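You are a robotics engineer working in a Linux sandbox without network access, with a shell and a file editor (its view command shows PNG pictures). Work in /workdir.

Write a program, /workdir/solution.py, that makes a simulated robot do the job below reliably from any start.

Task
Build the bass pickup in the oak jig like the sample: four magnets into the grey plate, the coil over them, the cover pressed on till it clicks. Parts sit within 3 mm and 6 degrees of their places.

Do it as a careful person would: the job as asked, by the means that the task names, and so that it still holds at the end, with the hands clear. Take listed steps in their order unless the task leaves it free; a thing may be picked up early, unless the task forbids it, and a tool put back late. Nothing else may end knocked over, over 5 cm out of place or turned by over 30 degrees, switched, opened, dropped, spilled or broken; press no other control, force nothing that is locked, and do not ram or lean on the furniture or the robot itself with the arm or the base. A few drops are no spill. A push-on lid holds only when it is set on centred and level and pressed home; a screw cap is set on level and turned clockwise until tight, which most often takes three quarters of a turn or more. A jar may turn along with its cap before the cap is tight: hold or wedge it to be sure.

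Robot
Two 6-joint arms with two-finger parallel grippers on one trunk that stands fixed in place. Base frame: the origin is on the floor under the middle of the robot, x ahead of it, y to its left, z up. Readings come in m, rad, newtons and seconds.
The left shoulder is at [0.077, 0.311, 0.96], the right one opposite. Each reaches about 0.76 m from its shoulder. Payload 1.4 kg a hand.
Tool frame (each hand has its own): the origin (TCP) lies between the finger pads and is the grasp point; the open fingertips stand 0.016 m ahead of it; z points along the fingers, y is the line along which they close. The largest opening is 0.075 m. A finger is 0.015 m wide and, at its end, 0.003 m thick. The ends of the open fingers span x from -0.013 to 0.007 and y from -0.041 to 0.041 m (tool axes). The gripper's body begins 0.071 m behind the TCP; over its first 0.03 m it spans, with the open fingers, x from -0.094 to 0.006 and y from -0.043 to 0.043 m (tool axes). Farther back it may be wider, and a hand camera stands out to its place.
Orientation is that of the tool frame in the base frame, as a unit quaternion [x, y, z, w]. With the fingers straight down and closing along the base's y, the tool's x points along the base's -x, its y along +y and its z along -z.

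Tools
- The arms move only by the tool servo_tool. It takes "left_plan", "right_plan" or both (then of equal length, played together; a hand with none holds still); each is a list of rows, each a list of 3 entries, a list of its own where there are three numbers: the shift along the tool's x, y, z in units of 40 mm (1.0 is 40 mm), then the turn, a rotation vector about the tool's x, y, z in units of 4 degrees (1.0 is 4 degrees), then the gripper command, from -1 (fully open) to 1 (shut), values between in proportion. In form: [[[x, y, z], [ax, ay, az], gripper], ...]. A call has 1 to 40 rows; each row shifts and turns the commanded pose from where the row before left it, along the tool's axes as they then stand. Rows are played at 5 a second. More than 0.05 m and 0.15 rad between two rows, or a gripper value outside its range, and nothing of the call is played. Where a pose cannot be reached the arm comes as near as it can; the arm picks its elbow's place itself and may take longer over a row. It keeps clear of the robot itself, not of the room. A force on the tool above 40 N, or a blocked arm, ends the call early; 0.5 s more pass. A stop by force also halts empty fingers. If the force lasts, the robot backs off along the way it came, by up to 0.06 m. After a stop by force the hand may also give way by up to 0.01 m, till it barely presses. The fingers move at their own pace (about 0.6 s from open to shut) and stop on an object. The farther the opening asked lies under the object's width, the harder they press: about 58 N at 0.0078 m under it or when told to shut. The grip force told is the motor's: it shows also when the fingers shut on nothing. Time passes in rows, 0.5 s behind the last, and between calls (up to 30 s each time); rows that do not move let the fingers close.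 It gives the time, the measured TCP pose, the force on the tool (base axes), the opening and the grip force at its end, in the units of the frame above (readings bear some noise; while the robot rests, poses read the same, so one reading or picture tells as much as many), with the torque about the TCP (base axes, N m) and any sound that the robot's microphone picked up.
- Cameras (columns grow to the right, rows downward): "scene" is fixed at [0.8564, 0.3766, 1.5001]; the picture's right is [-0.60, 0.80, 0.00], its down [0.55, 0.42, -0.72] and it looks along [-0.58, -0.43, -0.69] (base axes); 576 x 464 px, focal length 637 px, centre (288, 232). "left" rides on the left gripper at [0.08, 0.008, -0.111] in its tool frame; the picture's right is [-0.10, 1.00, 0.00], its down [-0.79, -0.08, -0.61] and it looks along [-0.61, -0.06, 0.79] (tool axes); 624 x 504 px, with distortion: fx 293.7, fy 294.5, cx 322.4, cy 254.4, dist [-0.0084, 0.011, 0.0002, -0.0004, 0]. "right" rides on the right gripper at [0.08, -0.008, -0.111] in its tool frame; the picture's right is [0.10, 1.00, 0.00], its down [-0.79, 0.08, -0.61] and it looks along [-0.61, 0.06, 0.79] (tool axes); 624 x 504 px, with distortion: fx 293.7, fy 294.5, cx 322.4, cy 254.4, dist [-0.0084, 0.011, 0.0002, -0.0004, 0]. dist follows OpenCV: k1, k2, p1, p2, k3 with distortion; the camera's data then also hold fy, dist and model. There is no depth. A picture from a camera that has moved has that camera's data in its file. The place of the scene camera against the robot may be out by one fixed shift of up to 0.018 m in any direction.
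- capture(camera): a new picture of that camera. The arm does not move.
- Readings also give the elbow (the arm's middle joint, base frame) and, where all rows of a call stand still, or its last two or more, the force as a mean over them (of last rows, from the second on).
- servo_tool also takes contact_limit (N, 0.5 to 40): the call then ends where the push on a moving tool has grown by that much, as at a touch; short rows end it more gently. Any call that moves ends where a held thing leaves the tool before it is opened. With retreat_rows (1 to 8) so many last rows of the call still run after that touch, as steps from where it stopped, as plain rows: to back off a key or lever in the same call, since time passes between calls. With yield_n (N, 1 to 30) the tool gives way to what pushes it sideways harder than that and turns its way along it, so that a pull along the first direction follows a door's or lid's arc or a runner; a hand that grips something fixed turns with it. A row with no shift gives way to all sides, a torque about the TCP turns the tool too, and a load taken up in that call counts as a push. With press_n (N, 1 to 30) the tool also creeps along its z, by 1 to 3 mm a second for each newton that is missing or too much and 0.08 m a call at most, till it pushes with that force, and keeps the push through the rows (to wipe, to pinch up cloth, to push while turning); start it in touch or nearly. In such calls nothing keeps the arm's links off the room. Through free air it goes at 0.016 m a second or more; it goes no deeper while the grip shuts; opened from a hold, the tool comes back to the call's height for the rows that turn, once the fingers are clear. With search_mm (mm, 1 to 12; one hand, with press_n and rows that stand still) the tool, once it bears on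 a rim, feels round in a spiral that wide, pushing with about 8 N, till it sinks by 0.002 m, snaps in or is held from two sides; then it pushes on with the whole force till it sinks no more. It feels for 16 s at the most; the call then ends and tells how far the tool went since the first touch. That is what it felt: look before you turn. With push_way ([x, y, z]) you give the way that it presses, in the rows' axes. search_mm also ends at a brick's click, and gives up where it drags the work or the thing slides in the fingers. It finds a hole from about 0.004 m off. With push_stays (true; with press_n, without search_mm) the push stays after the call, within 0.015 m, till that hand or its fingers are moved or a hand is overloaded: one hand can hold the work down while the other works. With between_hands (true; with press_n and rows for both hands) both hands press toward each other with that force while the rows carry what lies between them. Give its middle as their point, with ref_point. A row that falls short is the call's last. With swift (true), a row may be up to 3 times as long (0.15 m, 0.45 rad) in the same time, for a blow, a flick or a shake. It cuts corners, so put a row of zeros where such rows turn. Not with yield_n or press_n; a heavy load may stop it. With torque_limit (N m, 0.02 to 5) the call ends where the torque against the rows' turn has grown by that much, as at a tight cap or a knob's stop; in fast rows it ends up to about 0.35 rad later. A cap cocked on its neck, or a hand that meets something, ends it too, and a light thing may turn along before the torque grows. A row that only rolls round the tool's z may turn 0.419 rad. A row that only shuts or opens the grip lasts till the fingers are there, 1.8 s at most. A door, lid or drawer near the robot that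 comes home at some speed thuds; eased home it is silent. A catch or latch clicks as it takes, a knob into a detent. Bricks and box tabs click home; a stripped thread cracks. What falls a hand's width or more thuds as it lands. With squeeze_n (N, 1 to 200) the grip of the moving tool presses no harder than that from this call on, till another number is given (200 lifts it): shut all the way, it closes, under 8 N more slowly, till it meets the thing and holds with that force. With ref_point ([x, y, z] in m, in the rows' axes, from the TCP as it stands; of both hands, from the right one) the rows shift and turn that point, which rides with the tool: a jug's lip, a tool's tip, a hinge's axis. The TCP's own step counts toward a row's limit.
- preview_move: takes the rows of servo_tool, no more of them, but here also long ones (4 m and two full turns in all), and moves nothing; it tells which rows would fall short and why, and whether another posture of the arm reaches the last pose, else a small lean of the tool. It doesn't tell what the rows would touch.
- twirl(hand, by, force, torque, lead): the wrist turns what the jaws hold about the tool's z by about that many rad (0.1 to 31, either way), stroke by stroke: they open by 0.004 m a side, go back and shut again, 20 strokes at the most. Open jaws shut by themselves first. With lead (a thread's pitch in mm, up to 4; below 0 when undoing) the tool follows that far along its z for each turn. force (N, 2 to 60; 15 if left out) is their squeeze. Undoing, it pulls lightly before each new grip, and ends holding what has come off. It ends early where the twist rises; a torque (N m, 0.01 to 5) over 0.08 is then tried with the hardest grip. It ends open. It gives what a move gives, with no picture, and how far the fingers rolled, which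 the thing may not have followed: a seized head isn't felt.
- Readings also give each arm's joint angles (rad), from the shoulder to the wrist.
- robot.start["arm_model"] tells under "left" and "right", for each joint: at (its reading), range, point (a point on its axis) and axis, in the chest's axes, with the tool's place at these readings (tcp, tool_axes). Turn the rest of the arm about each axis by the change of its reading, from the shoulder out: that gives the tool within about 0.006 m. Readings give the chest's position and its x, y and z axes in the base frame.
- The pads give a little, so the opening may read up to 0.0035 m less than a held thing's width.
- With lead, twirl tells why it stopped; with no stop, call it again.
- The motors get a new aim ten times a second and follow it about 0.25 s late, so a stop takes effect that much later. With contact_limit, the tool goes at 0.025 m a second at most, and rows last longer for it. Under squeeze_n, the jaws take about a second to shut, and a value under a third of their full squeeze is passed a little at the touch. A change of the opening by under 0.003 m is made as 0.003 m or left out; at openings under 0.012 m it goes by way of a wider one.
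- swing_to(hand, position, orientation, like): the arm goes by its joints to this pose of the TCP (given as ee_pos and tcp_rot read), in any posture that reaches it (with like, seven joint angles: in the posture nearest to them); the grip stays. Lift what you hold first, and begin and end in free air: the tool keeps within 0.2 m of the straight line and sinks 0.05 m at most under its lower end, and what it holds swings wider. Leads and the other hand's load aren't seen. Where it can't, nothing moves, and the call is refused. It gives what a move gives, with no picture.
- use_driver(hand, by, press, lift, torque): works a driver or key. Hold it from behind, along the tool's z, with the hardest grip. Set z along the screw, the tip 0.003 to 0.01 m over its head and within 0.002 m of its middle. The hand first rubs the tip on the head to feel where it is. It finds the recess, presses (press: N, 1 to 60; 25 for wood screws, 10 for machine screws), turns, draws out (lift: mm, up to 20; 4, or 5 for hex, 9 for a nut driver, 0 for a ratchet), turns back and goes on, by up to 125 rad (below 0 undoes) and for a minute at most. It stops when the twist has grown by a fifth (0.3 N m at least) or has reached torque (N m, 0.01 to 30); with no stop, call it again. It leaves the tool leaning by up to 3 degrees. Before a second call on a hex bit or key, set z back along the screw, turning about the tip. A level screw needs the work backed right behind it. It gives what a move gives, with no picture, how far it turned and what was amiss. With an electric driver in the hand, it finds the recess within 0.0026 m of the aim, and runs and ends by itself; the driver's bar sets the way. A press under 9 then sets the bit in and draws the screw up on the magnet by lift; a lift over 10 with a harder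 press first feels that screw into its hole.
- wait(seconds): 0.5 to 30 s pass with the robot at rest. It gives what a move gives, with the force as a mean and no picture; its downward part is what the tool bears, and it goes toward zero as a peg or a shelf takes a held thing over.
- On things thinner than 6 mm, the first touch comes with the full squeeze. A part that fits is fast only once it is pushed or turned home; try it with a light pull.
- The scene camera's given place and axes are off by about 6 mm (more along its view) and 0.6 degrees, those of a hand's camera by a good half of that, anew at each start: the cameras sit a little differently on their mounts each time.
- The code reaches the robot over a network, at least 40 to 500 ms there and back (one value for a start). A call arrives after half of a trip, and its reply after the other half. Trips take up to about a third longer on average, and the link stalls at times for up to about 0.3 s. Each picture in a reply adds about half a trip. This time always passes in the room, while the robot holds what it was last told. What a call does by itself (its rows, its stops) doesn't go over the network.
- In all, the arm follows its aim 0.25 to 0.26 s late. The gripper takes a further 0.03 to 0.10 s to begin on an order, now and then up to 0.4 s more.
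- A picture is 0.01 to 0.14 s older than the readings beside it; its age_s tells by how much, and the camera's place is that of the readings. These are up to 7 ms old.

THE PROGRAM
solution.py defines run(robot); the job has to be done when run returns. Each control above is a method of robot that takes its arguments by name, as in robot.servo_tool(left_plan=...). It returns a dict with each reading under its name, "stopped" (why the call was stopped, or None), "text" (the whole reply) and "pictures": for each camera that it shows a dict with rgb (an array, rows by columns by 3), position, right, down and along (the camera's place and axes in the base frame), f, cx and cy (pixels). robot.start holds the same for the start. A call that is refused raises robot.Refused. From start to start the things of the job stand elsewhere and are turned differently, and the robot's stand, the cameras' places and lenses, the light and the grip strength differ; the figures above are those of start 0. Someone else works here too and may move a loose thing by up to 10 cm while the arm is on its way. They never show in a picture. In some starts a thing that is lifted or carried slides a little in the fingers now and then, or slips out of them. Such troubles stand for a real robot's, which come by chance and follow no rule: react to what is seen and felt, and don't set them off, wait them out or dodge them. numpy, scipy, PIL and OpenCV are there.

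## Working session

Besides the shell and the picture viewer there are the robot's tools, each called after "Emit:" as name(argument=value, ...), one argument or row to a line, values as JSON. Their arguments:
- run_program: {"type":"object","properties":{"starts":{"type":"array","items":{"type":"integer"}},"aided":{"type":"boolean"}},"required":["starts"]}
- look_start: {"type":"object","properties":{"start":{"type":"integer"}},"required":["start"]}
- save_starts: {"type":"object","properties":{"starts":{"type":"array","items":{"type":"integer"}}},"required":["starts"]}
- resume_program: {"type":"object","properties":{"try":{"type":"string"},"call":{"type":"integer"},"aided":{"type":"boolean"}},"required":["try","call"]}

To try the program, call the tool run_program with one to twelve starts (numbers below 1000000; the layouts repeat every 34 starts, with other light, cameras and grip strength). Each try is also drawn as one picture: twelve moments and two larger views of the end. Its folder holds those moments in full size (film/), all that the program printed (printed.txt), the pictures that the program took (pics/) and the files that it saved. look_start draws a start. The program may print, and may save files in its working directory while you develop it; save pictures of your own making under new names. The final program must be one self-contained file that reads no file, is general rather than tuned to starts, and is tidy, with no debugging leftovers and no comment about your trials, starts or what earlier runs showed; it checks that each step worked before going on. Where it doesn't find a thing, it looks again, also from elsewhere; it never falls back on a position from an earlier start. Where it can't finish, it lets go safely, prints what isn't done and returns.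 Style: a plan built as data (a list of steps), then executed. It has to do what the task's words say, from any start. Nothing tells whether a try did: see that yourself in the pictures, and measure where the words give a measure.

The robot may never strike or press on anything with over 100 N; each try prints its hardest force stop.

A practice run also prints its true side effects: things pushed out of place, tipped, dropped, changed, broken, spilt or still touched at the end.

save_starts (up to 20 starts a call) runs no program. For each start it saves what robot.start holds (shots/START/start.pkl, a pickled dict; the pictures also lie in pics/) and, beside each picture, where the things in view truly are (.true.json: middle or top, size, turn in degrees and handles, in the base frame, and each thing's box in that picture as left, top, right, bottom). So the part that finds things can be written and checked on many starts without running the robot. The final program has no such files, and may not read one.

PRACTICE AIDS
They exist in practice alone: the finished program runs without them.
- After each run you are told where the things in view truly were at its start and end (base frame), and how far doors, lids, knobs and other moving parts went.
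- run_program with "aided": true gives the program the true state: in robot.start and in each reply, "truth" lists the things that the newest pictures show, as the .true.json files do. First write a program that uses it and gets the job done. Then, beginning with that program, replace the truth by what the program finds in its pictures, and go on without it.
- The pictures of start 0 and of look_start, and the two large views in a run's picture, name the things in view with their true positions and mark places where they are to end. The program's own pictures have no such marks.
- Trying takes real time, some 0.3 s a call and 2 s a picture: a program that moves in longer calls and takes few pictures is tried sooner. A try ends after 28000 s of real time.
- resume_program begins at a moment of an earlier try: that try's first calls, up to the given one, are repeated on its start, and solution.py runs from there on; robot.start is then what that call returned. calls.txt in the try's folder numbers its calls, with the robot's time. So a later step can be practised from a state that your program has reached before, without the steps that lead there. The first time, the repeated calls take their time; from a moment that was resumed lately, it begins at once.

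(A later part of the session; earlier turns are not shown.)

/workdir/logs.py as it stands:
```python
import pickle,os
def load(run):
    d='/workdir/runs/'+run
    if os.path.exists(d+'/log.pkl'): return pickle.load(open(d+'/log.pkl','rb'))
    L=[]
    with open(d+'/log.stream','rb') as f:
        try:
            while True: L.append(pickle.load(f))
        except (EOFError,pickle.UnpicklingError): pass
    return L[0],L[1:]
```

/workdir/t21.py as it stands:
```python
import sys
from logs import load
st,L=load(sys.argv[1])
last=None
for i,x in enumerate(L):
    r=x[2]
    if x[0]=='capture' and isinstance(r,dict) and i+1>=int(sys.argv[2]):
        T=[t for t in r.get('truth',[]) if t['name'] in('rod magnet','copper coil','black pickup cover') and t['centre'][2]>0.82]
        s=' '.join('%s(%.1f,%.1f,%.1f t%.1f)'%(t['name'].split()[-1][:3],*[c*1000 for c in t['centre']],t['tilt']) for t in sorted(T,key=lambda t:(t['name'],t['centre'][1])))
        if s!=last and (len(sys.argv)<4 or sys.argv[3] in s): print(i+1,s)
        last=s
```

```bash
cd /workdir; python3 t32.py 036 2>&1 | tail -20; for s in 245 275; do echo == $s; grep -n -A62 'FIT cover' runs/036_start$s/say.txt | grep -v accept | cut -c1-150 | head -90; done
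```

```text
036_start244 l  30 aim [-0.1  0.4] end [0.1 0.2 1.1] dq [  0.  23.  34. -51.   4.   0.] true [1, -1, 830]
036_start245 l -40 aim [0.2 0.8] end [ 1.2 -0.3  2. ] dq [  0.  -1.  78. -91.   0.   0.] true [-1, -1, 831]
036_start245 l -40 aim [-0.7  0.4] end [ 1.2 -0.5  1.7] dq [  0.   5.  60. -75.   1.   0.] true [-1, -1, 831]
036_start245 r -25 aim [-1.6 -0.8] end [-0.   0.7  1.7] dq [  2.   9.  51. -66.   0.   2.] true [-1, 0, 832]
036_start246 r -40 aim [ 0.2 -0.3] end [0.7 0.3 1.2] dq [  0.  14.  44. -59.   0.   1.] true [1, 1, 830]
036_start247 l -35 aim [-0.2  0.1] end [-0.  -0.2  2.1] dq [  0.  14.  47. -60.   0.   0.] true [-1, 0, 831]
036_start248 r -40 aim [-0.3  0.6] end [-0.2 -0.1  1. ] dq [  0.   9.  54. -63.   2.   4.] true [-1, 1, 832]
036_start249 r   0 aim [-0.4  0.6] end [ 0.1 -0.5  1.9] dq [  0.   6.  63. -71.   5.   0.] true [-1, 1, 830]
036_start275 r -35 aim [-0.3 -0.3] end [-0.3 -0.5  1.6] dq [  1.   8.  53. -63.   2.   1.] true [0, 1, 831]
036_start277 r -20 aim [-0.5  0.3] end [ 0.2 -0.9  1. ] dq [  2.   9.  50. -62.   6.   0.] true [0, 1, 830]
== 245
849:FIT cover cover left cost 1.86 -0.12 0.92 lean -40 yaws -7 -91 tilt 0 4 0.045 0.045
850-   #314 t=665.0 servo r 20  [0.2204, -0.4682, 1.0007] F [4.0, -1.5, 0.6] op 0.0205 0.0 
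851-   #315 t=666.2 swing r 0  [0.2204, -0.4682, 1.0007] F [1.9, -1.2, 1.0] op 0.0205 0.1 
852-   #316 t=672.4 servo l 26  [0.4552, 0.121, 0.9053] F [-3.7, 4.5, -0.2] op 0.02 0.2 
853-   #317 capture left
854-       jig seen 0.47 found 0.98 ok dc -10.0 [  0.6 -10.9  -0.3  -0.9  -0.1   1.4] [ 89.5 529.9 -52.2]
855-       cover seen 1.00 found 0.71 ok dc 1.5 [-1.5 -0.  -2.8 -0.3  0.2  0.1] [173.1 495.  142.3]
856-       magnet seen 1.00 found 0.79 ok dc 6.4 [ 0.  -0.2 -0.  -0.3  0.2  0.2] [ 89.5 529.7 -42.9]
857-       magnet seen 1.00 found 0.71 ok dc 7.5 [ 0.1 -0.2 -0.  -0.  -0.4  0.1] [ 89.4 530.6 -23.8]
858-   #318 t=679.5 servo l 27  [0.4925, 0.1412, 0.8546] F [0.0, -0.1, 2.4] op 0.0451 0.1 
859-   #319 capture left
860-       jig seen 0.23 found 1.00 ok dc -40.5 [-7.6  0.3 -3.7 -0.1  1.9 -0.1] [ 89.6 529.5 -51.4]
861-       cover seen 1.00 found 0.96 ok dc 3.8 [-0.   5.2  1.2 -1.6  0.9 -0.2] [173.1 494.6 142.6]
862-   #320 t=681.7 servo l 2  [0.4899, 0.1453, 0.8569] F [3.5, -1.1, -3.5] op 0.0451 0.0 
863-   #321 t=684.0 servo l 7  [0.4922, 0.1408, 0.839] F [0.6, 0.3, 3.5] op 0.0451 0.1 
864-   #322 capture left
865-       cover seen 1.00 found 0.95 ok dc -43.6 [-2.4  4.1 -1.6 -0.5  0.6  0.3] [173.2 494.3 143. ]
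866-  aim [ 0.45 -0.64  1.32] 0.64 [  6.29  13.91   7.7  -10.97   5.31   4.75]
867-   #323 t=686.1 servo l 2  [0.4919, 0.1429, 0.8419] F [6.5, -2.8, -5.0] op 0.0451 0.0 
868-   #324 t=688.4 servo l 7  [0.4913, 0.1406, 0.8223] F [1.5, -0.4, 1.6] op 0.0451 0.2 
869-   #325 capture left
870-       cover seen 0.99 found 0.87 ok dc -25.7 [-2.8  4.  -1.6  0.6  0.3 -1. ] [173.2 494.3 143.1]
871-  aim [ 0.34 -0.68  0.52] 0.68 [  6.36  14.34   8.96 -12.47   6.11   4.35]
872-   #326 t=690.4 swing l 0  [0.4914, 0.1408, 0.8225] F [-2.0, 1.8, 0.5] op 0.0451 0.0 
873-   #327 t=692.5 servo l 5  [0.4915, 0.141, 0.8226] F [-2.5, 0.5, -0.8] op 0.0299 50.2 
874-  seat [-0.16  0.42 -1.81 -0.02 -0.37 -0.03]
875-   #328 t=694.9 servo l 7  [0.4906, 0.1436, 0.8557] F [-0.2, 0.1, -3.5] op 0.0299 49.8 
876-   #329 t=699.5 servo l 18  [0.531, -0.042, 0.8759] F [-9.6, 4.8, -1.7] op 0.0299 50.0 
877-   #330 capture left
878-     TRUE cover [535, -47, 859] y89 t4
879-       jig seen 0.41 found 0.83 ok dc -23.8 [27.1 -4.8  4.2 -0.3 -0.8 -0.8] [ 89.6 529.4 -50.8]
880-       magnet seen 0.67 found 0.75 ok dc 3.5 [ 0.2 -0.1  0.  -0.6  0.3 -0.5] [ 89.4 530.2 -22.7]
881-   #331 t=701.6 servo l 2  [0.5319, -0.0396, 0.8828] F [-12.4, 5.5, -2.2] op 0.0299 50.3 
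882-   #332 t=704.0 servo l 7  [0.5318, -0.0449, 0.8678] F [6.5, -3.3, 0.5] op 0.0299 50.6 
883-   #333 capture left
884-     TRUE cover [536, -49, 850] y89 t5
885-       jig seen 0.41 found 0.82 ok dc -15.0 [27.5 -3.3  3.   1.3 -0.8 -0.2] [ 89.5 529.5 -51. ]
886-  aim [2.24 0.48 2.45] 2.26 [  5.72 -14.4    8.62 -11.25   5.2    4.  ]
887-   #334 t=706.1 servo l 2  [0.5304, -0.041, 0.878] F [-3.2, 1.4, -0.8] op 0.0299 50.3 
888-   #335 t=708.5 servo l 7  [0.5286, -0.0457, 0.8618] F [7.7, -3.6, 1.7] op 0.0299 49.6 
889-   #336 capture left
890-     TRUE cover [532, -50, 844] y89 t4
891-       jig seen 0.39 found 0.76 ok dc -25.2 [ 2.9 -3.1  1.5  1.1 -0.   0.7] [ 89.5 529.6 -51.2]
892-  aim [-1.86  0.47 -3.67] 1.89 [  7.56 -15.7   15.83 -14.45   6.12   5.11]
893-   #337 t=710.6 servo l 2  [0.53, -0.0426, 0.8784] F [-5.8, 1.4, -0.8] op 0.0299 50.3 
894-   #338 t=713.0 servo l 7  [0.5293, -0.0446, 0.8616] F [5.0, -1.9, -0.2] op 0.0299 49.5 
895-   #339 capture left
896-     TRUE cover [533, -49, 844] y89 t4
897-       jig seen 0.38 found 0.81 ok dc -15.4 [ 7.8 -5.5  2.6  1.1 -0.6  0.7] [ 89.5 529.6 -51.3]
898-  aim [-0.97  1.29 -3.71] 1.3 [  7.17 -18.84  16.81 -17.26   6.26   5.13]
899-   #340 t=715.0 servo l 2  [0.5325, -0.0432, 0.8844] F [4.8, -1.8, 0.7] op 0.0299 50.0 
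900-   #341 t=717.4 servo l 7  [0.5299, -0.0467, 0.8641] F [7.3, -2.5, 0.3] op 0.0299 49.4 
901-   #342 capture left
902-     TRUE cover [534, -51, 846] y89 t4
903-       jig seen 0.39 found 0.87 ok dc -37.7 [20.2 -3.2  0.2 -0.1 -0.1  0.1] [ 89.5 529.4 -51.3]
904-  aim [-0.   -0.42 -1.28] 0.42000000000000004 [  7.97 -21.42  16.17 -18.4    7.5    6.2 ]
905-   #343 t=719.4 servo l 2  [0.5303, -0.0465, 0.8639] F [5.9, -2.7, 0.3] op 0.0299 49.6 
906-    sink 1.6 lag 1.9
907-   #344 t=720.8 servo l 2  [0.53, -0.0467, 0.8613] F [7.0, -2.7, 0.0] op 0.0299 50.3 
908-    sink 3.1 lag 0.6
909-   #345 t=722.1 servo l 2  [0.5308, -0.047, 0.8615] F [6.1, -2.1, -0.9] op 0.0299 49.9 
910-    sink 4.7 lag 1.7
911-   #346 t=723.4 servo l 2  [0.5305, -0.0473, 0.8589] F [7.4, -3.8, -0.1] op 0.0299 49.9 
--
1382:FIT cover cover right cost 0.78 -0.12 0.27 lean -25 yaws 120 89 tilt 0 -4 0.045 0.045
1383-   #577 t=1082.8 servo r 26  [0.3989, -0.0319, 0.9018] F [5.8, 2.9, -0.1] op 0.0205 0.0 
1384-   #578 capture right
1385-       jig seen 0.32 found 0.99 ok dc -8.2 [ 1.3  7.4 -0.8  1.1  0.6  0.8] [ 89.6 528.6 -51.1]
1386-       cover seen 0.99 found 0.87 ok dc 2.6 [ 1.8  1.  -1.5 -0.6 -0.3 -0.2] [-60.  374.6   5.3]
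1387-       magnet seen 0.83 found 0.90 ok dc 2.8 [-0.  -0.   0.   0.5 -0.1 -0.1] [ 89.5 528.1 -79. ]
1388-       magnet seen 1.00 found 0.96 ok dc 12.8 [-0.1 -0.  -0.   0.8 -0.2 -0.2] [ 89.4 528.4 -60. ]
1389-       magnet seen 1.00 found 0.92 ok dc 1.8 [-0.1 -0.   0.  -0.2 -0.  -0.1] [ 89.5 528.6 -41.7]
1390-       magnet seen 1.00 found 0.88 ok dc 8.3 [ 0.  -0.1 -0.   0.4 -0.5  0.5] [ 89.4 529.3 -22.6]
1391-   #579 t=1091.5 servo r 34  [0.3812, 0.0057, 0.8563] F [-6.3, -4.7, -0.2] op 0.0453 0.0 
1392-   #580 capture right
1393-       cover seen 1.00 found 0.93 ok dc -16.5 [ 3.1 -4.6  0.6 -0.1 -0.5 -0.9] [-59.9 374.7   5.7]
1394-   #581 t=1093.5 servo r 2  [0.3856, 0.0065, 0.8644] F [-2.6, -0.4, -2.5] op 0.0453 0.0 
1395-   #582 t=1095.9 servo r 7  [0.383, 0.0093, 0.8426] F [0.0, -0.7, 1.5] op 0.0453 0.1 
1396-   #583 capture right
1397-       cover seen 1.00 found 0.88 ok dc -28.0 [-2.5 -3.4  2.2 -0.2 -0.1 -0.3] [-59.9 374.8   5.7]
1398-  aim [2.79 1.19 1.88] 2.79 [  5.91  12.31   4.88 -15.67  -4.54   7.  ]
1399-   #584 t=1097.9 servo r 2  [0.3829, 0.0024, 0.8452] F [2.0, 2.4, -1.5] op 0.0453 0.0 
1400-   #585 t=1100.3 servo r 7  [0.381, 0.0089, 0.8246] F [0.4, -0.4, 1.6] op 0.0453 0.1 
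1401-   #586 capture right
1402-       cover seen 1.00 found 0.88 ok dc -27.0 [ 2.4 -3.3 -1.7  0.7  0.4 -0.6] [-59.9 374.7   5.8]
1403-  aim [ 0.61  0.59 -0.08] 0.61 [  6.56  12.4    6.93 -15.02  -4.41   7.04]
1404-   #587 t=1102.2 swing r 0  [0.3815, 0.0085, 0.8248] F [0.2, -0.8, 0.4] op 0.0453 0.1 
1405-   #588 t=1104.4 servo r 5  [0.3815, 0.0083, 0.825] F [0.2, 0.3, -0.7] op 0.0301 49.3 
1406-  seat [2.01 3.03 2.65 0.82 0.79 0.24]
1407-   #589 t=1106.8 servo r 7  [0.3819, 0.007, 0.8573] F [0.7, 0.4, -3.9] op 0.0301 50.0 
== 275
635:FIT cover cover right cost 0.72 -0.12 -0.02 lean -40 yaws 7 88 tilt 0 0 0.045 0.045
636-   #276 t=593.8 servo r 8  [0.4498, -0.0889, 0.8927] F [5.3, -0.3, -0.3] op 0.0205 0.1 
637-   #277 capture right
638-       jig seen 0.59 found 0.95 ok dc -1.7 [-5.2 -7.8  4.4 -0.2  0.  -0.4] [ 89.3 548.  -53.3]
639-       cover seen 1.00 found 0.90 ok dc 1.4 [ 1.3  5.4 -0.   0.  -0.  -0.7] [  7.1 455.1 -46.7]
640-       coil seen 0.75 found 0.99 ok dc 4.4 [ 3.5  2.3 -1.1  0.1 -0.6 -1.5] [ 88.1 548.1 -52.1]
641-       magnet seen 1.00 found 0.92 ok dc 9.1 [-0.   0.1 -0.  -0.4 -0.3  0.6] [ 89.4 547.  -81.5]
642-       magnet seen 1.00 found 0.83 ok dc 0.8 [-0.  -0.  -0.   0.1 -0.1 -0. ] [ 89.4 547.7 -62.2]
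643-       magnet seen 1.00 found 0.79 ok dc 1.7 [-0.   0.  -0.   0.1 -0.1 -0.1] [ 89.4 548.3 -43.4]
644-       magnet seen 1.00 found 0.75 ok dc 1.3 [-0.   0.   0.  -0.1 -0.  -0.1] [ 89.3 548.9 -24.6]
645-   #278 t=599.9 servo r 22  [0.4387, -0.0418, 0.8503] F [0.9, -0.2, 1.9] op 0.0454 0.0 
646-   #279 capture right
647-       jig seen 0.34 found 0.85 ok dc -0.6 [-0.  -3.4  4.1  0.5  0.8 -0.3] [ 89.3 548.  -53.2]
648-       sample seen 1.00 found 0.92 ok dc 5.2 [12.3 -0.4 -2.3 -0.9 -1.9 -0.3] [  89.3  553.1 -203.6]
649-       cover seen 0.74 found 0.98 ok dc 1.7 [ 2.2  3.5  4.  -0.3 -0.1  0.1] [  7.1 455.2 -46.6]
650-       magnet seen 1.00 found 0.92 ok dc 28.4 [-0.  -0.2 -0.   1.5  0.1  0.3] [ 89.4 548.4 -43.4]
651-       contradiction magnet True 49
652-       magnet seen 1.00 found 0.71 ok dc -50.5 [-0.1  0.  -0.  -2.1 -0.7  0.5] [ 89.3 545.9 -22.9]
653-   #280 t=602.0 servo r 2  [0.4372, -0.0478, 0.8523] F [0.6, -0.1, -2.6] op 0.0454 0.1 
654-   #281 t=604.3 servo r 7  [0.4388, -0.042, 0.8366] F [1.2, -1.0, 2.9] op 0.0454 0.1 
655-   #282 capture right
656-       jig seen 0.32 found 0.83 ok dc -4.8 [ 4.  -4.2  1.4 -0.4 -1.7 -0. ] [ 89.3 548.1 -52.9]
657-       cover seen 0.69 found 0.96 ok dc 7.6 [0.1 0.2 5.5 0.4 0.5 0.7] [  7.1 455.3 -46.4]
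658-  aim [0.32 3.38 2.47] 3.3800000000000003 [ 10.21   8.92   9.21 -15.7    1.29   8.61]
659-   #283 t=606.4 servo r 3  [0.4381, -0.0465, 0.8547] F [3.8, 5.6, -3.5] op 0.0454 0.1 
660-   #284 t=608.7 servo r 7  [0.4372, -0.0429, 0.8346] F [0.1, -1.0, 2.7] op 0.0454 0.0 
661-   #285 capture right
662-       jig seen 0.32 found 0.83 ok dc -12.9 [ 3.6 -3.4  2.6 -1.  -1.3 -0.5] [ 89.3 548.  -52.9]
663-       cover seen 0.69 found 0.96 ok dc 2.3 [-0.  -0.1  0.6  0.4  0.2  0.4] [  7.1 455.3 -46.4]
664-  aim [-1.32  2.27  0.42] 2.27 [  7.94  10.13  12.68 -16.71   2.88   5.23]
665-   #286 t=610.7 servo r 2  [0.4358, -0.0476, 0.8348] F [-0.8, 1.5, -2.5] op 0.0454 0.1 
666-   #287 t=613.0 servo r 7  [0.4372, -0.0437, 0.8177] F [0.7, 0.4, 1.5] op 0.0454 0.1 
667-   #288 capture right
668-  aim [-1.33  2.56 -0.39] 2.56 [  6.73  10.81  11.96 -15.88   3.89   4.32]
669-   #289 t=615.2 servo r 3  [0.4398, -0.0468, 0.8376] F [-0.1, 0.5, -3.2] op 0.0454 0.0 
670-   #290 t=617.5 servo r 7  [0.4379, -0.0451, 0.8184] F [-0.5, -2.0, 4.0] op 0.0454 0.1 
671-   #291 capture right
672-  aim [-0.72  2.06  0.63] 2.06 [ 3.5  11.43  8.05 -9.06  4.86  3.51]
673-   #292 t=619.1 swing r 0  [0.4382, -0.0455, 0.8182] F [-0.3, -0.4, -0.5] op 0.0454 0.2 
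674-   #293 t=621.2 servo r 5  [0.4382, -0.0454, 0.8182] F [-1.4, 0.3, -0.4] op 0.0301 50.1 
675-  seat [ 2.45  1.08 -0.07 -0.7   0.43 -0.52]
676-   #294 t=623.5 servo r 7  [0.4388, -0.0471, 0.8518] F [-0.3, 0.3, -3.8] op 0.0301 50.0 
677-   #295 t=628.1 servo r 18  [0.5326, -0.0547, 0.8678] F [-6.8, -2.0, -1.8] op 0.0301 49.9 
678-   #296 capture right
679-     TRUE cover [532, -47, 859] y-89 t1
680-       jig seen 0.43 found 0.81 ok dc -21.3 [ 9.1  2.  -0.8 -1.1  0.2  0.4] [ 89.3 548.  -52.9]
681-       magnet seen 0.92 found 1.00 ok dc 2.2 [ 0.   0.2  0.   0.2  0.2 -0.5] [ 89.4 547.1 -81.2]
682-   #297 t=630.0 servo r 2  [0.5329, -0.0563, 0.8711] F [-8.2, -0.6, -1.4] op 0.0301 49.7 
683-   #298 t=632.3 servo r 7  [0.5339, -0.0543, 0.8575] F [5.7, 1.1, 0.1] op 0.0301 49.8 
684-   #299 capture right
685-     TRUE cover [534, -48, 849] y-89 t0
686-       jig seen 0.38 found 0.89 ok dc -6.8 [ 8.2 -0.1 -2.2 -1.3 -0.6  0.5] [ 89.3 548.  -52.9]
687-  aim [-0.03  0.1   1.36] 0.1 [  1.94 -14.4    8.79  -9.53   4.42   4.31]
688-   #300 t=634.1 servo r 2  [0.5336, -0.0547, 0.8558] F [6.4, 2.1, 0.9] op 0.0301 50.3 
689-    sink 1.6 lag -0.4
690-   #301 t=635.5 servo r 2  [0.5338, -0.0547, 0.8544] F [13.5, 3.3, 0.6] op 0.0301 50.0 
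691-    sink 3.3 lag -0.0
692-   #302 t=636.8 servo r 2  [0.5338, -0.0542, 0.854] F [5.3, 1.4, 0.9] op 0.0301 49.8 
693-    sink 4.9 lag 0.6
694-   #303 t=638.1 servo r 2  [0.5343, -0.0539, 0.8535] F [5.5, 2.0, 0.7] op 0.0301 49.4 
695-    sink 6.6 lag 2.9
696-   #304 t=639.4 servo r 2  [0.5336, -0.0538, 0.8511] F [5.4, 1.3, 0.1] op 0.0301 49.8 
697-    sink 1.6 lag -1.5
--
1072:FIT cover cover right cost 1.01 -0.12 0.30 lean -35 yaws 30 89 tilt 0 -4 0.045 0.045
1073-   #485 t=910.2 servo r 28  [0.4042, -0.0458, 0.8885] F [3.5, 1.0, -0.9] op 0.0198 0.2 
1074-   #486 capture right
1075-       jig seen 0.33 found 0.99 ok dc -13.2 [-5.7 -2.2  2.9 -0.3  0.8  0.3] [ 89.4 547.9 -52.6]
1076-       cover seen 1.00 found 0.94 ok dc 2.0 [ 2.3  2.9 -0.5 -0.1 -0.3 -0.4] [ 30.1 401.   -1.8]
1077-       coil seen 0.65 found 1.00 ok dc 2.5 [ 5.6  2.   0.1 -0.  -0.6 -1.1] [ 89.  549.2 -51.2]
1078-       magnet seen 1.00 found 0.58 ok dc 3.0 [-0.   0.  -0.   0.1 -0.3  0.4] [ 89.4 548.1 -80.2]
1079-       magnet seen 1.00 found 0.79 ok dc 1.0 [-0.  -0.   0.  -0.1  0.  -0.1] [ 89.4 548.  -61.6]
1080-       magnet seen 1.00 found 0.75 ok dc 1.4 [-0.1 -0.   0.  -0.  -0.1 -0.1] [ 89.4 548.4 -42.8]
1081-       magnet seen 1.00 found 0.75 ok dc 4.5 [-0.1  0.   0.   0.4 -0.1 -0.1] [ 89.3 549.  -23.9]
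1082-   #487 t=916.5 servo r 23  [0.384, -0.0054, 0.8443] F [1.5, 0.7, 0.8] op 0.0451 0.2 
1083-   #488 capture right
1084-       jig seen 0.31 found 1.00 ok dc -7.1 [ 1.2 -2.7  1.2  0.1 -0.2 -0.3] [ 89.3 548.  -52.7]
1085-       cover seen 1.00 found 0.93 ok dc 0.4 [ 0.4 -1.5  1.9  0.1 -0.   0. ] [ 30.1 401.1  -1.9]
1086-       magnet seen 1.00 found 0.75 ok dc 3.2 [ 0.1 -0.1 -0.   0.5 -0.1 -0.1] [ 89.4 548.1 -80.4]
1087-       magnet seen 1.00 found 0.88 ok dc 24.8 [-0.1  0.1 -0.  -1.4 -0.4  0.4] [ 89.4 547.9 -61.7]
1088-       magnet seen 1.00 found 0.79 ok dc 18.7 [-0.1  0.1  0.  -1.3 -0.5  0.4] [ 89.4 548.4 -43. ]
1089-   #489 t=918.5 servo r 2  [0.3842, -0.0083, 0.8467] F [0.1, 1.3, -4.2] op 0.0451 0.1 
1090-   #490 t=920.8 servo r 7  [0.3841, -0.0051, 0.8344] F [-0.1, -0.4, 2.5] op 0.0451 0.1 
1091-   #491 capture right
1092-       jig seen 0.28 found 0.98 ok dc -7.9 [-0.3 -0.2  4.3 -0.1  0.1 -0.6] [ 89.3 548.  -52.6]
1093-       cover seen 1.00 found 0.93 ok dc 1.7 [-2.2  0.7  3.  -0.3 -0.3  0. ] [ 30.  401.2  -1.8]
1094-  aim [-1.13 -0.67 -0.31] 1.13 [  8.28   9.72  11.41 -12.98   7.71   5.53]
1095-   #492 t=922.9 servo r 2  [0.3851, -0.0077, 0.8357] F [-2.5, -0.2, -2.5] op 0.0451 0.0 
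1096-   #493 t=925.2 servo r 7  [0.385, -0.0045, 0.8189] F [0.9, -0.7, 2.1] op 0.0451 0.0 
1097-   #494 capture right
```

```bash
cd /workdir; for s in 245 275; do echo == $s; awk '/FIT cover/{c++} c==1' runs/036_start$s/say.txt | grep -B1 -E 'over seat|TROUBLE' | grep -v '^--' | cut -c1-110 | head -24;  awk '/FIT cover/{c++} c==1' runs/036_start$s/say.txt | grep -E 'TRUE cover|over seat' | grep -B1 'over seat' | grep TRUE | tr '\n' ' '; echo; grep 'fitted' runs/036_start$s/say.txt | tail -11 | head -5; done; python3 t21.py 036_start275 290 2>&1 | head -20
```

```text
== 245
       jig seen 0.39 found 0.87 ok dc -20.1 [14.8 -3.8  4.1 -1.3 -1.5 -0.1] [ 89.5 529.3 -51.1]
  over seat 11.664055195739264 [ 0.39 -4.29 11.66] [0. 0.] 4.3
       jig seen 0.37 found 0.89 ok dc -6.8 [-1.9 -1.2  0.1  0.6  0.   0.6] [ 89.5 529.3 -51.2]
  over seat 10.266160035815542 [-0.58  0.77 10.27] [0. 0.] 1.0
       jig seen 0.39 found 0.85 ok dc 0.2 [13.3 -4.2  0.3  0.2  0.2  0.3] [ 89.5 529.4 -51.4]
  over seat 16.39689901735658 [ 0.8  -1.01 16.4 ] [1.4 0. ] 1.3
       jig seen 0.38 found 0.79 ok dc 3.3 [12.6 -3.8  0.3  2.3  0.4  0.2] [ 89.5 529.5 -51.6]
  over seat 12.331439957548874 [ 2.69  1.62 12.33] [-1.4  0. ] 3.2
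       jig seen 0.38 found 0.89 ok dc -0.8 [-2.3 -2.6  0.3 -0.1  0.1  0.5] [ 89.5 529.8 -51.7]
  over seat 11.0639934850576 [-1.03 -0.19 11.06] [0.  1.3] 1.1
       jig seen 0.34 found 0.86 ok dc -15.4 [-3.1 -1.8 -0.5 -0.5  1.   0.7] [ 89.4 529.9 -51.8]
  over seat 2.021491595054936 [ 1.18 -0.34  2.02] [ 0.  -1.3] 1.2
       jig seen 0.34 found 0.84 ok dc -31.3 [-5.9 -1.9  0.5  0.2 -0.1  1.1] [ 89.5 529.7 -51.7]
  over seat 1.66587992582784 [ 1.19 -0.54  1.67] [ 0.  -1.3] 1.3
       jig seen 0.42 found 0.79 ok dc -1.0 [ 7.  -3.9  1.7  0.3 -0.4  0.5] [ 89.5 529.6 -51.3]
  over seat 13.825893603823246 [-2.43  0.26 13.83] [ 0.  -1.3] 2.5
       jig seen 0.38 found 0.90 ok dc -3.7 [17.7 -5.  -0.7 -0.   0.8 -0.1] [ 89.6 529.1 -50.2]
  over seat 16.64035601442232 [ 0.35  0.29 16.64] [2.8 0. ] 0.5
       jig seen 0.38 found 0.89 ok dc -1.0 [-0.7 -2.  -0.6 -0.2  0.5 -0.2] [ 89.6 529.3 -50.9]
  over seat 13.4749337186022 [-0.22 -1.05 13.47] [-2.8  0. ] 1.1
   #551 t=1020.1 servo l 7  [0.5315, -0.0418, 0.8742] F [-5.2, 2.6, -2.7] op 0.0299 50.1 
TROUBLE the cover does not go in
     TRUE cover [534, -51, 841] y89 t4 magnet [535, -41, 826] y-152 t0      TRUE cover [533, -50, 840] y89 t4      TRUE cover [534, -53, 846] y89 t5      TRUE cover [536, -50, 843] y89 t5 magnet [534, -59, 826] y36 t0      TRUE cover [534, -50, 847] y89 t4      TRUE cover [533, -50, 849] y89 t4      TRUE cover [532, -50, 847] y89 t4      TRUE cover [530, -50, 843] y89 t4      TRUE cover [534, -53, 846] y89 t5      TRUE cover [534, -49, 843] y89 t5 
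  fitted coil True [ 1.44 -0.15 12.  ] -1.0
  fitted 0 True [-27.54   0.61  16.  ] -0.0
  fitted 1 True [-8.81  0.38 16.  ] -0.1
  fitted 2 True [ 9.33  0.39 16.  ] -0.0
  fitted 3 True [28.44 -0.41 16.  ] -0.1
== 275
       jig seen 0.38 found 0.85 ok dc -3.4 [ 0.8  1.8 -3.9 -0.7 -1.6  0.6] [ 89.3 548.  -52.9]
  over seat 11.755862935394823 [ 1.09  2.67 11.76] [0. 0.] 2.9
       jig seen 0.38 found 0.98 ok dc -6.4 [-3.2 -1.1 -2.3 -1.7 -0.9  1.3] [ 89.3 548.1 -52.8]
  over seat 12.166620347906887 [ 1.99 -0.68 12.17] [0. 0.] 2.2
       jig seen 0.38 found 0.93 ok dc -2.7 [-2.3 -2.7 -0.4 -0.1  0.2  0.4] [ 89.4 548.2 -52.6]
  over seat 12.647223975245204 [ 1.65  0.49 12.65] [1.4 0. ] 1.8
       jig seen 0.36 found 0.92 ok dc -0.3 [-3.4  1.1  1.7  0.4  0.4  0.1] [ 89.4 548.1 -52.8]
  over seat 12.94508525440019 [-0.35 -0.54 12.95] [-1.4  0. ] 0.7
       jig seen 0.37 found 0.82 ok dc 0.4 [-5.9 -0.8 -1.7 -0.1 -0.4  1.3] [ 89.4 548.2 -52.7]
  over seat 11.580988528830217 [ 0.96  0.6  11.58] [0.  1.3] 1.2
       jig seen 0.38 found 0.81 ok dc -0.4 [-2.5 -1.7 -2.  -0.3  0.   0.1] [ 89.4 548.3 -52.6]
  over seat 12.00787963402533 [ 0.39  0.47 12.01] [ 0.  -1.3] 0.7
       jig seen 0.38 found 0.88 ok dc -3.8 [-7.  -1.8 -0.1  0.8  0.3  0.8] [ 89.4 548.3 -52.5]
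  over seat 12.737579386697062 [ 2.59  0.88 12.74] [2.8 0. ] 2.7
       jig seen 0.36 found 0.87 ok dc -2.0 [ 1.8 -0.1  2.   0.8  0.4  0.4] [ 89.4 548.3 -52.6]
  over seat 12.50599358931842 [ 0.26  0.91 12.51] [-2.8  0. ] 1.0
   #459 t=851.2 servo r 7  [0.5341, -0.0567, 0.8589] F [-3.7, -0.7, -3.0] op 0.0301 49.5 
TROUBLE the cover does not go in
     TRUE cover [534, -48, 849] y-89 t0      TRUE cover [536, -49, 850] y-89 t0      TRUE cover [536, -46, 842] y-89 t1      TRUE cover [534, -49, 842] y-88 t0      TRUE cover [533, -48, 846] y-88 t0      TRUE cover [536, -48, 847] y-89 t0      TRUE cover [537, -44, 841] y-88 t1      TRUE cover [534, -50, 842] y-88 t0 
  fitted coil True [ 1.09 -0.16 12.  ] -1.2
  fitted 0 True [-28.37   0.61  16.  ] 0.1
  fitted 1 True [-9.01  0.16 16.  ] 0.0
  fitted 2 True [ 9.83 -0.26 16.  ] 0.0
  fitted 3 True [28.58 -0.59 16.  ] 0.0
291 coi(535.0,-49.0,827.0 t0.0) mag(534.0,-78.0,826.0 t0.0) mag(535.0,-59.0,826.0 t0.0) mag(535.0,-40.0,826.0 t0.0) mag(536.0,-21.0,826.0 t0.0)
296 cov(532.0,-47.0,859.0 t1.0) coi(535.0,-49.0,827.0 t0.0) mag(534.0,-78.0,826.0 t0.0) mag(535.0,-59.0,826.0 t0.0) mag(535.0,-40.0,826.0 t0.0) mag(536.0,-21.0,826.0 t0.0)
299 cov(534.0,-48.0,849.0 t0.0) coi(535.0,-49.0,827.0 t0.0) mag(534.0,-78.0,826.0 t0.0) mag(535.0,-59.0,826.0 t0.0) mag(535.0,-40.0,826.0 t0.0) mag(536.0,-21.0,826.0 t0.0)
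309 cov(535.0,-47.0,841.0 t0.0) coi(536.0,-49.0,827.0 t1.0) mag(535.0,-78.0,826.0 t0.0) mag(535.0,-59.0,826.0 t0.0) mag(535.0,-40.0,826.0 t0.0) mag(536.0,-21.0,826.0 t0.0)
314 cov(535.0,-47.0,851.0 t1.0) coi(536.0,-49.0,827.0 t0.0) mag(535.0,-78.0,826.0 t0.0) mag(535.0,-59.0,826.0 t0.0) mag(535.0,-40.0,826.0 t0.0) mag(536.0,-21.0,826.0 t0.0)
317 cov(535.0,-49.0,851.0 t0.0) coi(536.0,-49.0,827.0 t0.0) mag(535.0,-78.0,826.0 t0.0) mag(535.0,-59.0,826.0 t0.0) mag(535.0,-40.0,826.0 t0.0) mag(536.0,-21.0,826.0 t0.0)
320 cov(535.0,-49.0,849.0 t0.0) coi(536.0,-49.0,827.0 t0.0) mag(535.0,-78.0,826.0 t0.0) mag(535.0,-59.0,826.0 t0.0) mag(535.0,-40.0,826.0 t0.0) mag(536.0,-21.0,826.0 t0.0)
323 cov(535.0,-48.0,849.0 t0.0) coi(536.0,-49.0,827.0 t0.0) mag(535.0,-78.0,826.0 t0.0) mag(535.0,-59.0,826.0 t0.0) mag(535.0,-40.0,826.0 t0.0) mag(536.0,-21.0,826.0 t0.0)
326 cov(536.0,-49.0,850.0 t0.0) coi(536.0,-49.0,827.0 t0.0) mag(535.0,-78.0,826.0 t0.0) mag(535.0,-59.0,826.0 t0.0) mag(535.0,-40.0,826.0 t0.0) mag(536.0,-21.0,826.0 t0.0)
337 cov(536.0,-48.0,841.0 t0.0) coi(536.0,-49.0,827.0 t1.0) mag(535.0,-78.0,826.0 t0.0) mag(535.0,-59.0,826.0 t0.0) mag(535.0,-40.0,826.0 t0.0) mag(536.0,-21.0,826.0 t0.0)
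342 cov(533.0,-47.0,846.0 t1.0) coi(536.0,-49.0,827.0 t0.0) mag(535.0,-78.0,826.0 t0.0) mag(535.0,-59.0,826.0 t0.0) mag(535.0,-40.0,826.0 t0.0) mag(536.0,-21.0,826.0 t0.0)
345 cov(533.0,-46.0,846.0 t0.0) coi(536.0,-49.0,827.0 t0.0) mag(535.0,-78.0,826.0 t0.0) mag(535.0,-59.0,826.0 t0.0) mag(535.0,-40.0,826.0 t0.0) mag(536.0,-21.0,826.0 t0.0)
351 cov(536.0,-47.0,852.0 t0.0) coi(536.0,-49.0,827.0 t0.0) mag(535.0,-78.0,826.0 t0.0) mag(535.0,-59.0,826.0 t0.0) mag(535.0,-40.0,826.0 t0.0) mag(536.0,-21.0,826.0 t0.0)
354 cov(535.0,-46.0,849.0 t0.0) coi(536.0,-49.0,827.0 t0.0) mag(535.0,-78.0,826.0 t0.0) mag(535.0,-59.0,826.0 t0.0) mag(535.0,-40.0,826.0 t0.0) mag(536.0,-21.0,826.0 t0.0)
363 cov(536.0,-46.0,842.0 t1.0) coi(536.0,-49.0,827.0 t0.0) mag(535.0,-78.0,826.0 t0.0) mag(535.0,-59.0,826.0 t0.0) mag(535.0,-40.0,826.0 t0.0) mag(536.0,-21.0,826.0 t0.0)
368 cov(536.0,-49.0,850.0 t0.0) coi(536.0,-49.0,827.0 t0.0) mag(535.0,-78.0,826.0 t0.0) mag(535.0,-59.0,826.0 t0.0) mag(535.0,-40.0,826.0 t0.0) mag(536.0,-21.0,826.0 t0.0)
371 cov(533.0,-49.0,844.0 t0.0) coi(536.0,-49.0,827.0 t0.0) mag(535.0,-78.0,826.0 t0.0) mag(535.0,-59.0,826.0 t0.0) mag(535.0,-40.0,826.0 t0.0) mag(536.0,-21.0,826.0 t0.0)
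374 cov(534.0,-50.0,845.0 t0.0) coi(536.0,-49.0,827.0 t0.0) mag(535.0,-78.0,826.0 t0.0) mag(535.0,-59.0,826.0 t0.0) mag(535.0,-40.0,826.0 t0.0) mag(536.0,-21.0,826.0 t0.0)
377 cov(533.0,-49.0,846.0 t0.0) coi(536.0,-49.0,827.0 t0.0) mag(535.0,-78.0,826.0 t0.0) mag(535.0,-59.0,826.0 t0.0) mag(535.0,-40.0,826.0 t0.0) mag(536.0,-21.0,826.0 t0.0)
380 cov(534.0,-50.0,845.0 t0.0) coi(536.0,-49.0,827.0 t0.0) mag(535.0,-78.0,826.0 t0.0) mag(535.0,-59.0,826.0 t0.0) mag(535.0,-40.0,826.0 t0.0) mag(536.0,-21.0,826.0 t0.0)
```

```bash
cd /workdir; cat t21.py; cat devtail.py | head -80; cat src/a_geom.py | head -60
```

```text
import sys
from logs import load
st,L=load(sys.argv[1])
last=None
for i,x in enumerate(L):
    r=x[2]
    if x[0]=='capture' and isinstance(r,dict) and i+1>=int(sys.argv[2]):
        T=[t for t in r.get('truth',[]) if t['name'] in('rod magnet','copper coil','black pickup cover') and t['centre'][2]>0.82]
        s=' '.join('%s(%.1f,%.1f,%.1f t%.1f)'%(t['name'].split()[-1][:3],*[c*1000 for c in t['centre']],t['tilt']) for t in sorted(T,key=lambda t:(t['name'],t['centre'][1])))
        if s!=last and (len(sys.argv)<4 or sys.argv[3] in s): print(i+1,s)
        last=s

# ======== DEV ONLY
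import pickle, traceback
np.set_printoptions(precision=2, suppress=True, linewidth=220)
def say(*a):
    with open('say.txt', 'a') as f: print(*a, file=f)
class Tap:
    def __init__(s, robot): s._r = robot; s.start = robot.start; s.Refused = robot.Refused; s.log = []; s.f = open("log.stream", "wb"); pickle.dump(robot.start, s.f); s.known = set(); s.first = set()
    def __getattr__(s, name):
        def call(**kw):
            try: r = getattr(s._r, name)(**kw)
            except s.Refused as e:
                s.log.append(pickle.dump((name, kw, "Refused: %s" % e), s.f)); say('   REFUSED', name, e); raise
            s.log.append(pickle.dump((name, kw, r), s.f)); s.f.flush()
            if name != 'capture':
                h = kw.get('hand') or ('left' if 'left_plan' in kw else 'right')
                extra = [k + ': ' + str(v) for k, v in r.items() if k not in ('text', 'truth', 'pictures', 'stopped', 'time') and not k.startswith(('left_', 'right_', 'chest')) and 'allow a turn' not in k]
                say('   #%d t=%.1f %s %s' % (len(s.log), r.get('time', -1), name[:5], h[0]), len(kw.get(h + '_plan', [])), {k: (np.round(np.array(v, float), 2).tolist()) for k, v in kw.items() if k not in ('left_plan', 'right_plan', 'hand', 'position', 'orientation', 'like')} or '',
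                    r.get(h + '_ee_pos'), 'F', r.get(h + '_force'), 'op', r.get(h + '_opening'), r.get(h + '_gripper_force'), (r.get('stopped') or '')[:70], *[e[:80] for e in extra])
            else: say('   #%d capture %s' % (len(s.log), kw['camera']))
            now = {'%s %s y%d t%d' % (t['name'].split()[-1], [round(c * 1000) for c in t['centre']], t['yaw'], t['tilt']) for t in r.get('truth', []) if t['name'] in ('rod magnet', 'copper coil', 'black pickup cover', 'grey bobbin plate')}
            if name == 'capture' and now - s.known: say('     TRUE', *sorted(now - s.known)); s.known = {k for k in s.known if k in now or len(s.log) < 25} | now | s.first; s.first |= now if len(s.log) < 25 else set()
            return r
        return call
_accept = World.accept
def accept(self, view, thing, sighting, *a):
    c = self.cost; pre = as_six(inverse(sighting.pose) @ inverse(view.camera) @ thing.pose) * 1000
    ok = _accept(self, view, thing, sighting, *a)
    say('      ', thing.shape.name, 'seen %.2f found %.2f' % (sighting.seen, sighting.found), 'ok' if ok else 'REJECTED', 'dc %.1f' % (self.cost - c), pre.round(1), (thing.place * [57.3, 1000, 1000]).round(1))
    return ok
World.accept = accept
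_run = run
def run(robot):
    tap = Tap(robot)
    try: _run(tap)
    except Exception: say(traceback.format_exc()); print(traceback.format_exc()[-90:])
"""Builds the bass pickup in its jig: four magnets into the plate, the coil over them, the cover on top.

The arms read their own pose only roughly, so every picture of a hand camera is used twice: to place
the parts and to refine a model of that arm's errors.  Lengths are in metres, angles in radians, poses
are 4 x 4 matrices, and small motions are (turn, shift) six-vectors.
"""
import functools
import itertools
from collections import Counter
from dataclasses import dataclass, replace
from typing import Callable

import cv2
import numpy as np
from scipy.spatial.transform import Rotation

MM = 0.001
DEG = np.pi / 180
HANDS = ("right", "left")
TABLE = 0.800               # height of the bench top
PLATE = TABLE + 21 * MM     # height of the grey plate's face
PITCH = 19 * MM             # from hole to hole
HOLES = (np.arange(4) - 1.5) * PITCH
HOLE_DEPTH = 5 * MM
PROUD = 1.5 * MM            # how far the cover stands above its seat till it is pressed home
WIDE = 75 * MM              # largest opening of the fingers
RETRIES = 4                 # how often a step that failed is tried again


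class Trouble(Exception):
    """A step did not work out."""


# ---------------------------------------------------------------- geometry

def pose(shift=(0, 0, 0), turn=(0, 0, 0)):
    shift, turn = np.broadcast_arrays(np.asarray(shift, float), np.asarray(turn, float))
    out = np.zeros(shift.shape[:-1] + (4, 4))
    out[..., :3, :3] = Rotation.from_rotvec(turn.reshape(-1, 3).copy()).as_matrix().reshape(turn.shape + (3,))
    out[..., :3, 3] = shift
    out[..., 3, 3] = 1
    return out


def motion(six):
    return pose(six[..., 3:], six[..., :3])


def as_six(frame):
    turn = Rotation.from_matrix(frame[..., :3, :3].reshape(-1, 3, 3)).as_rotvec()
    return np.concatenate([turn.reshape(frame.shape[:-2] + (3,)), frame[..., :3, 3]], -1)


def inverse(frame):
    return np.linalg.inv(frame)


def apply(frame, points):
    return points @ np.swapaxes(frame[..., :3, :3], -1, -2) + frame[..., None, :3, 3]
```

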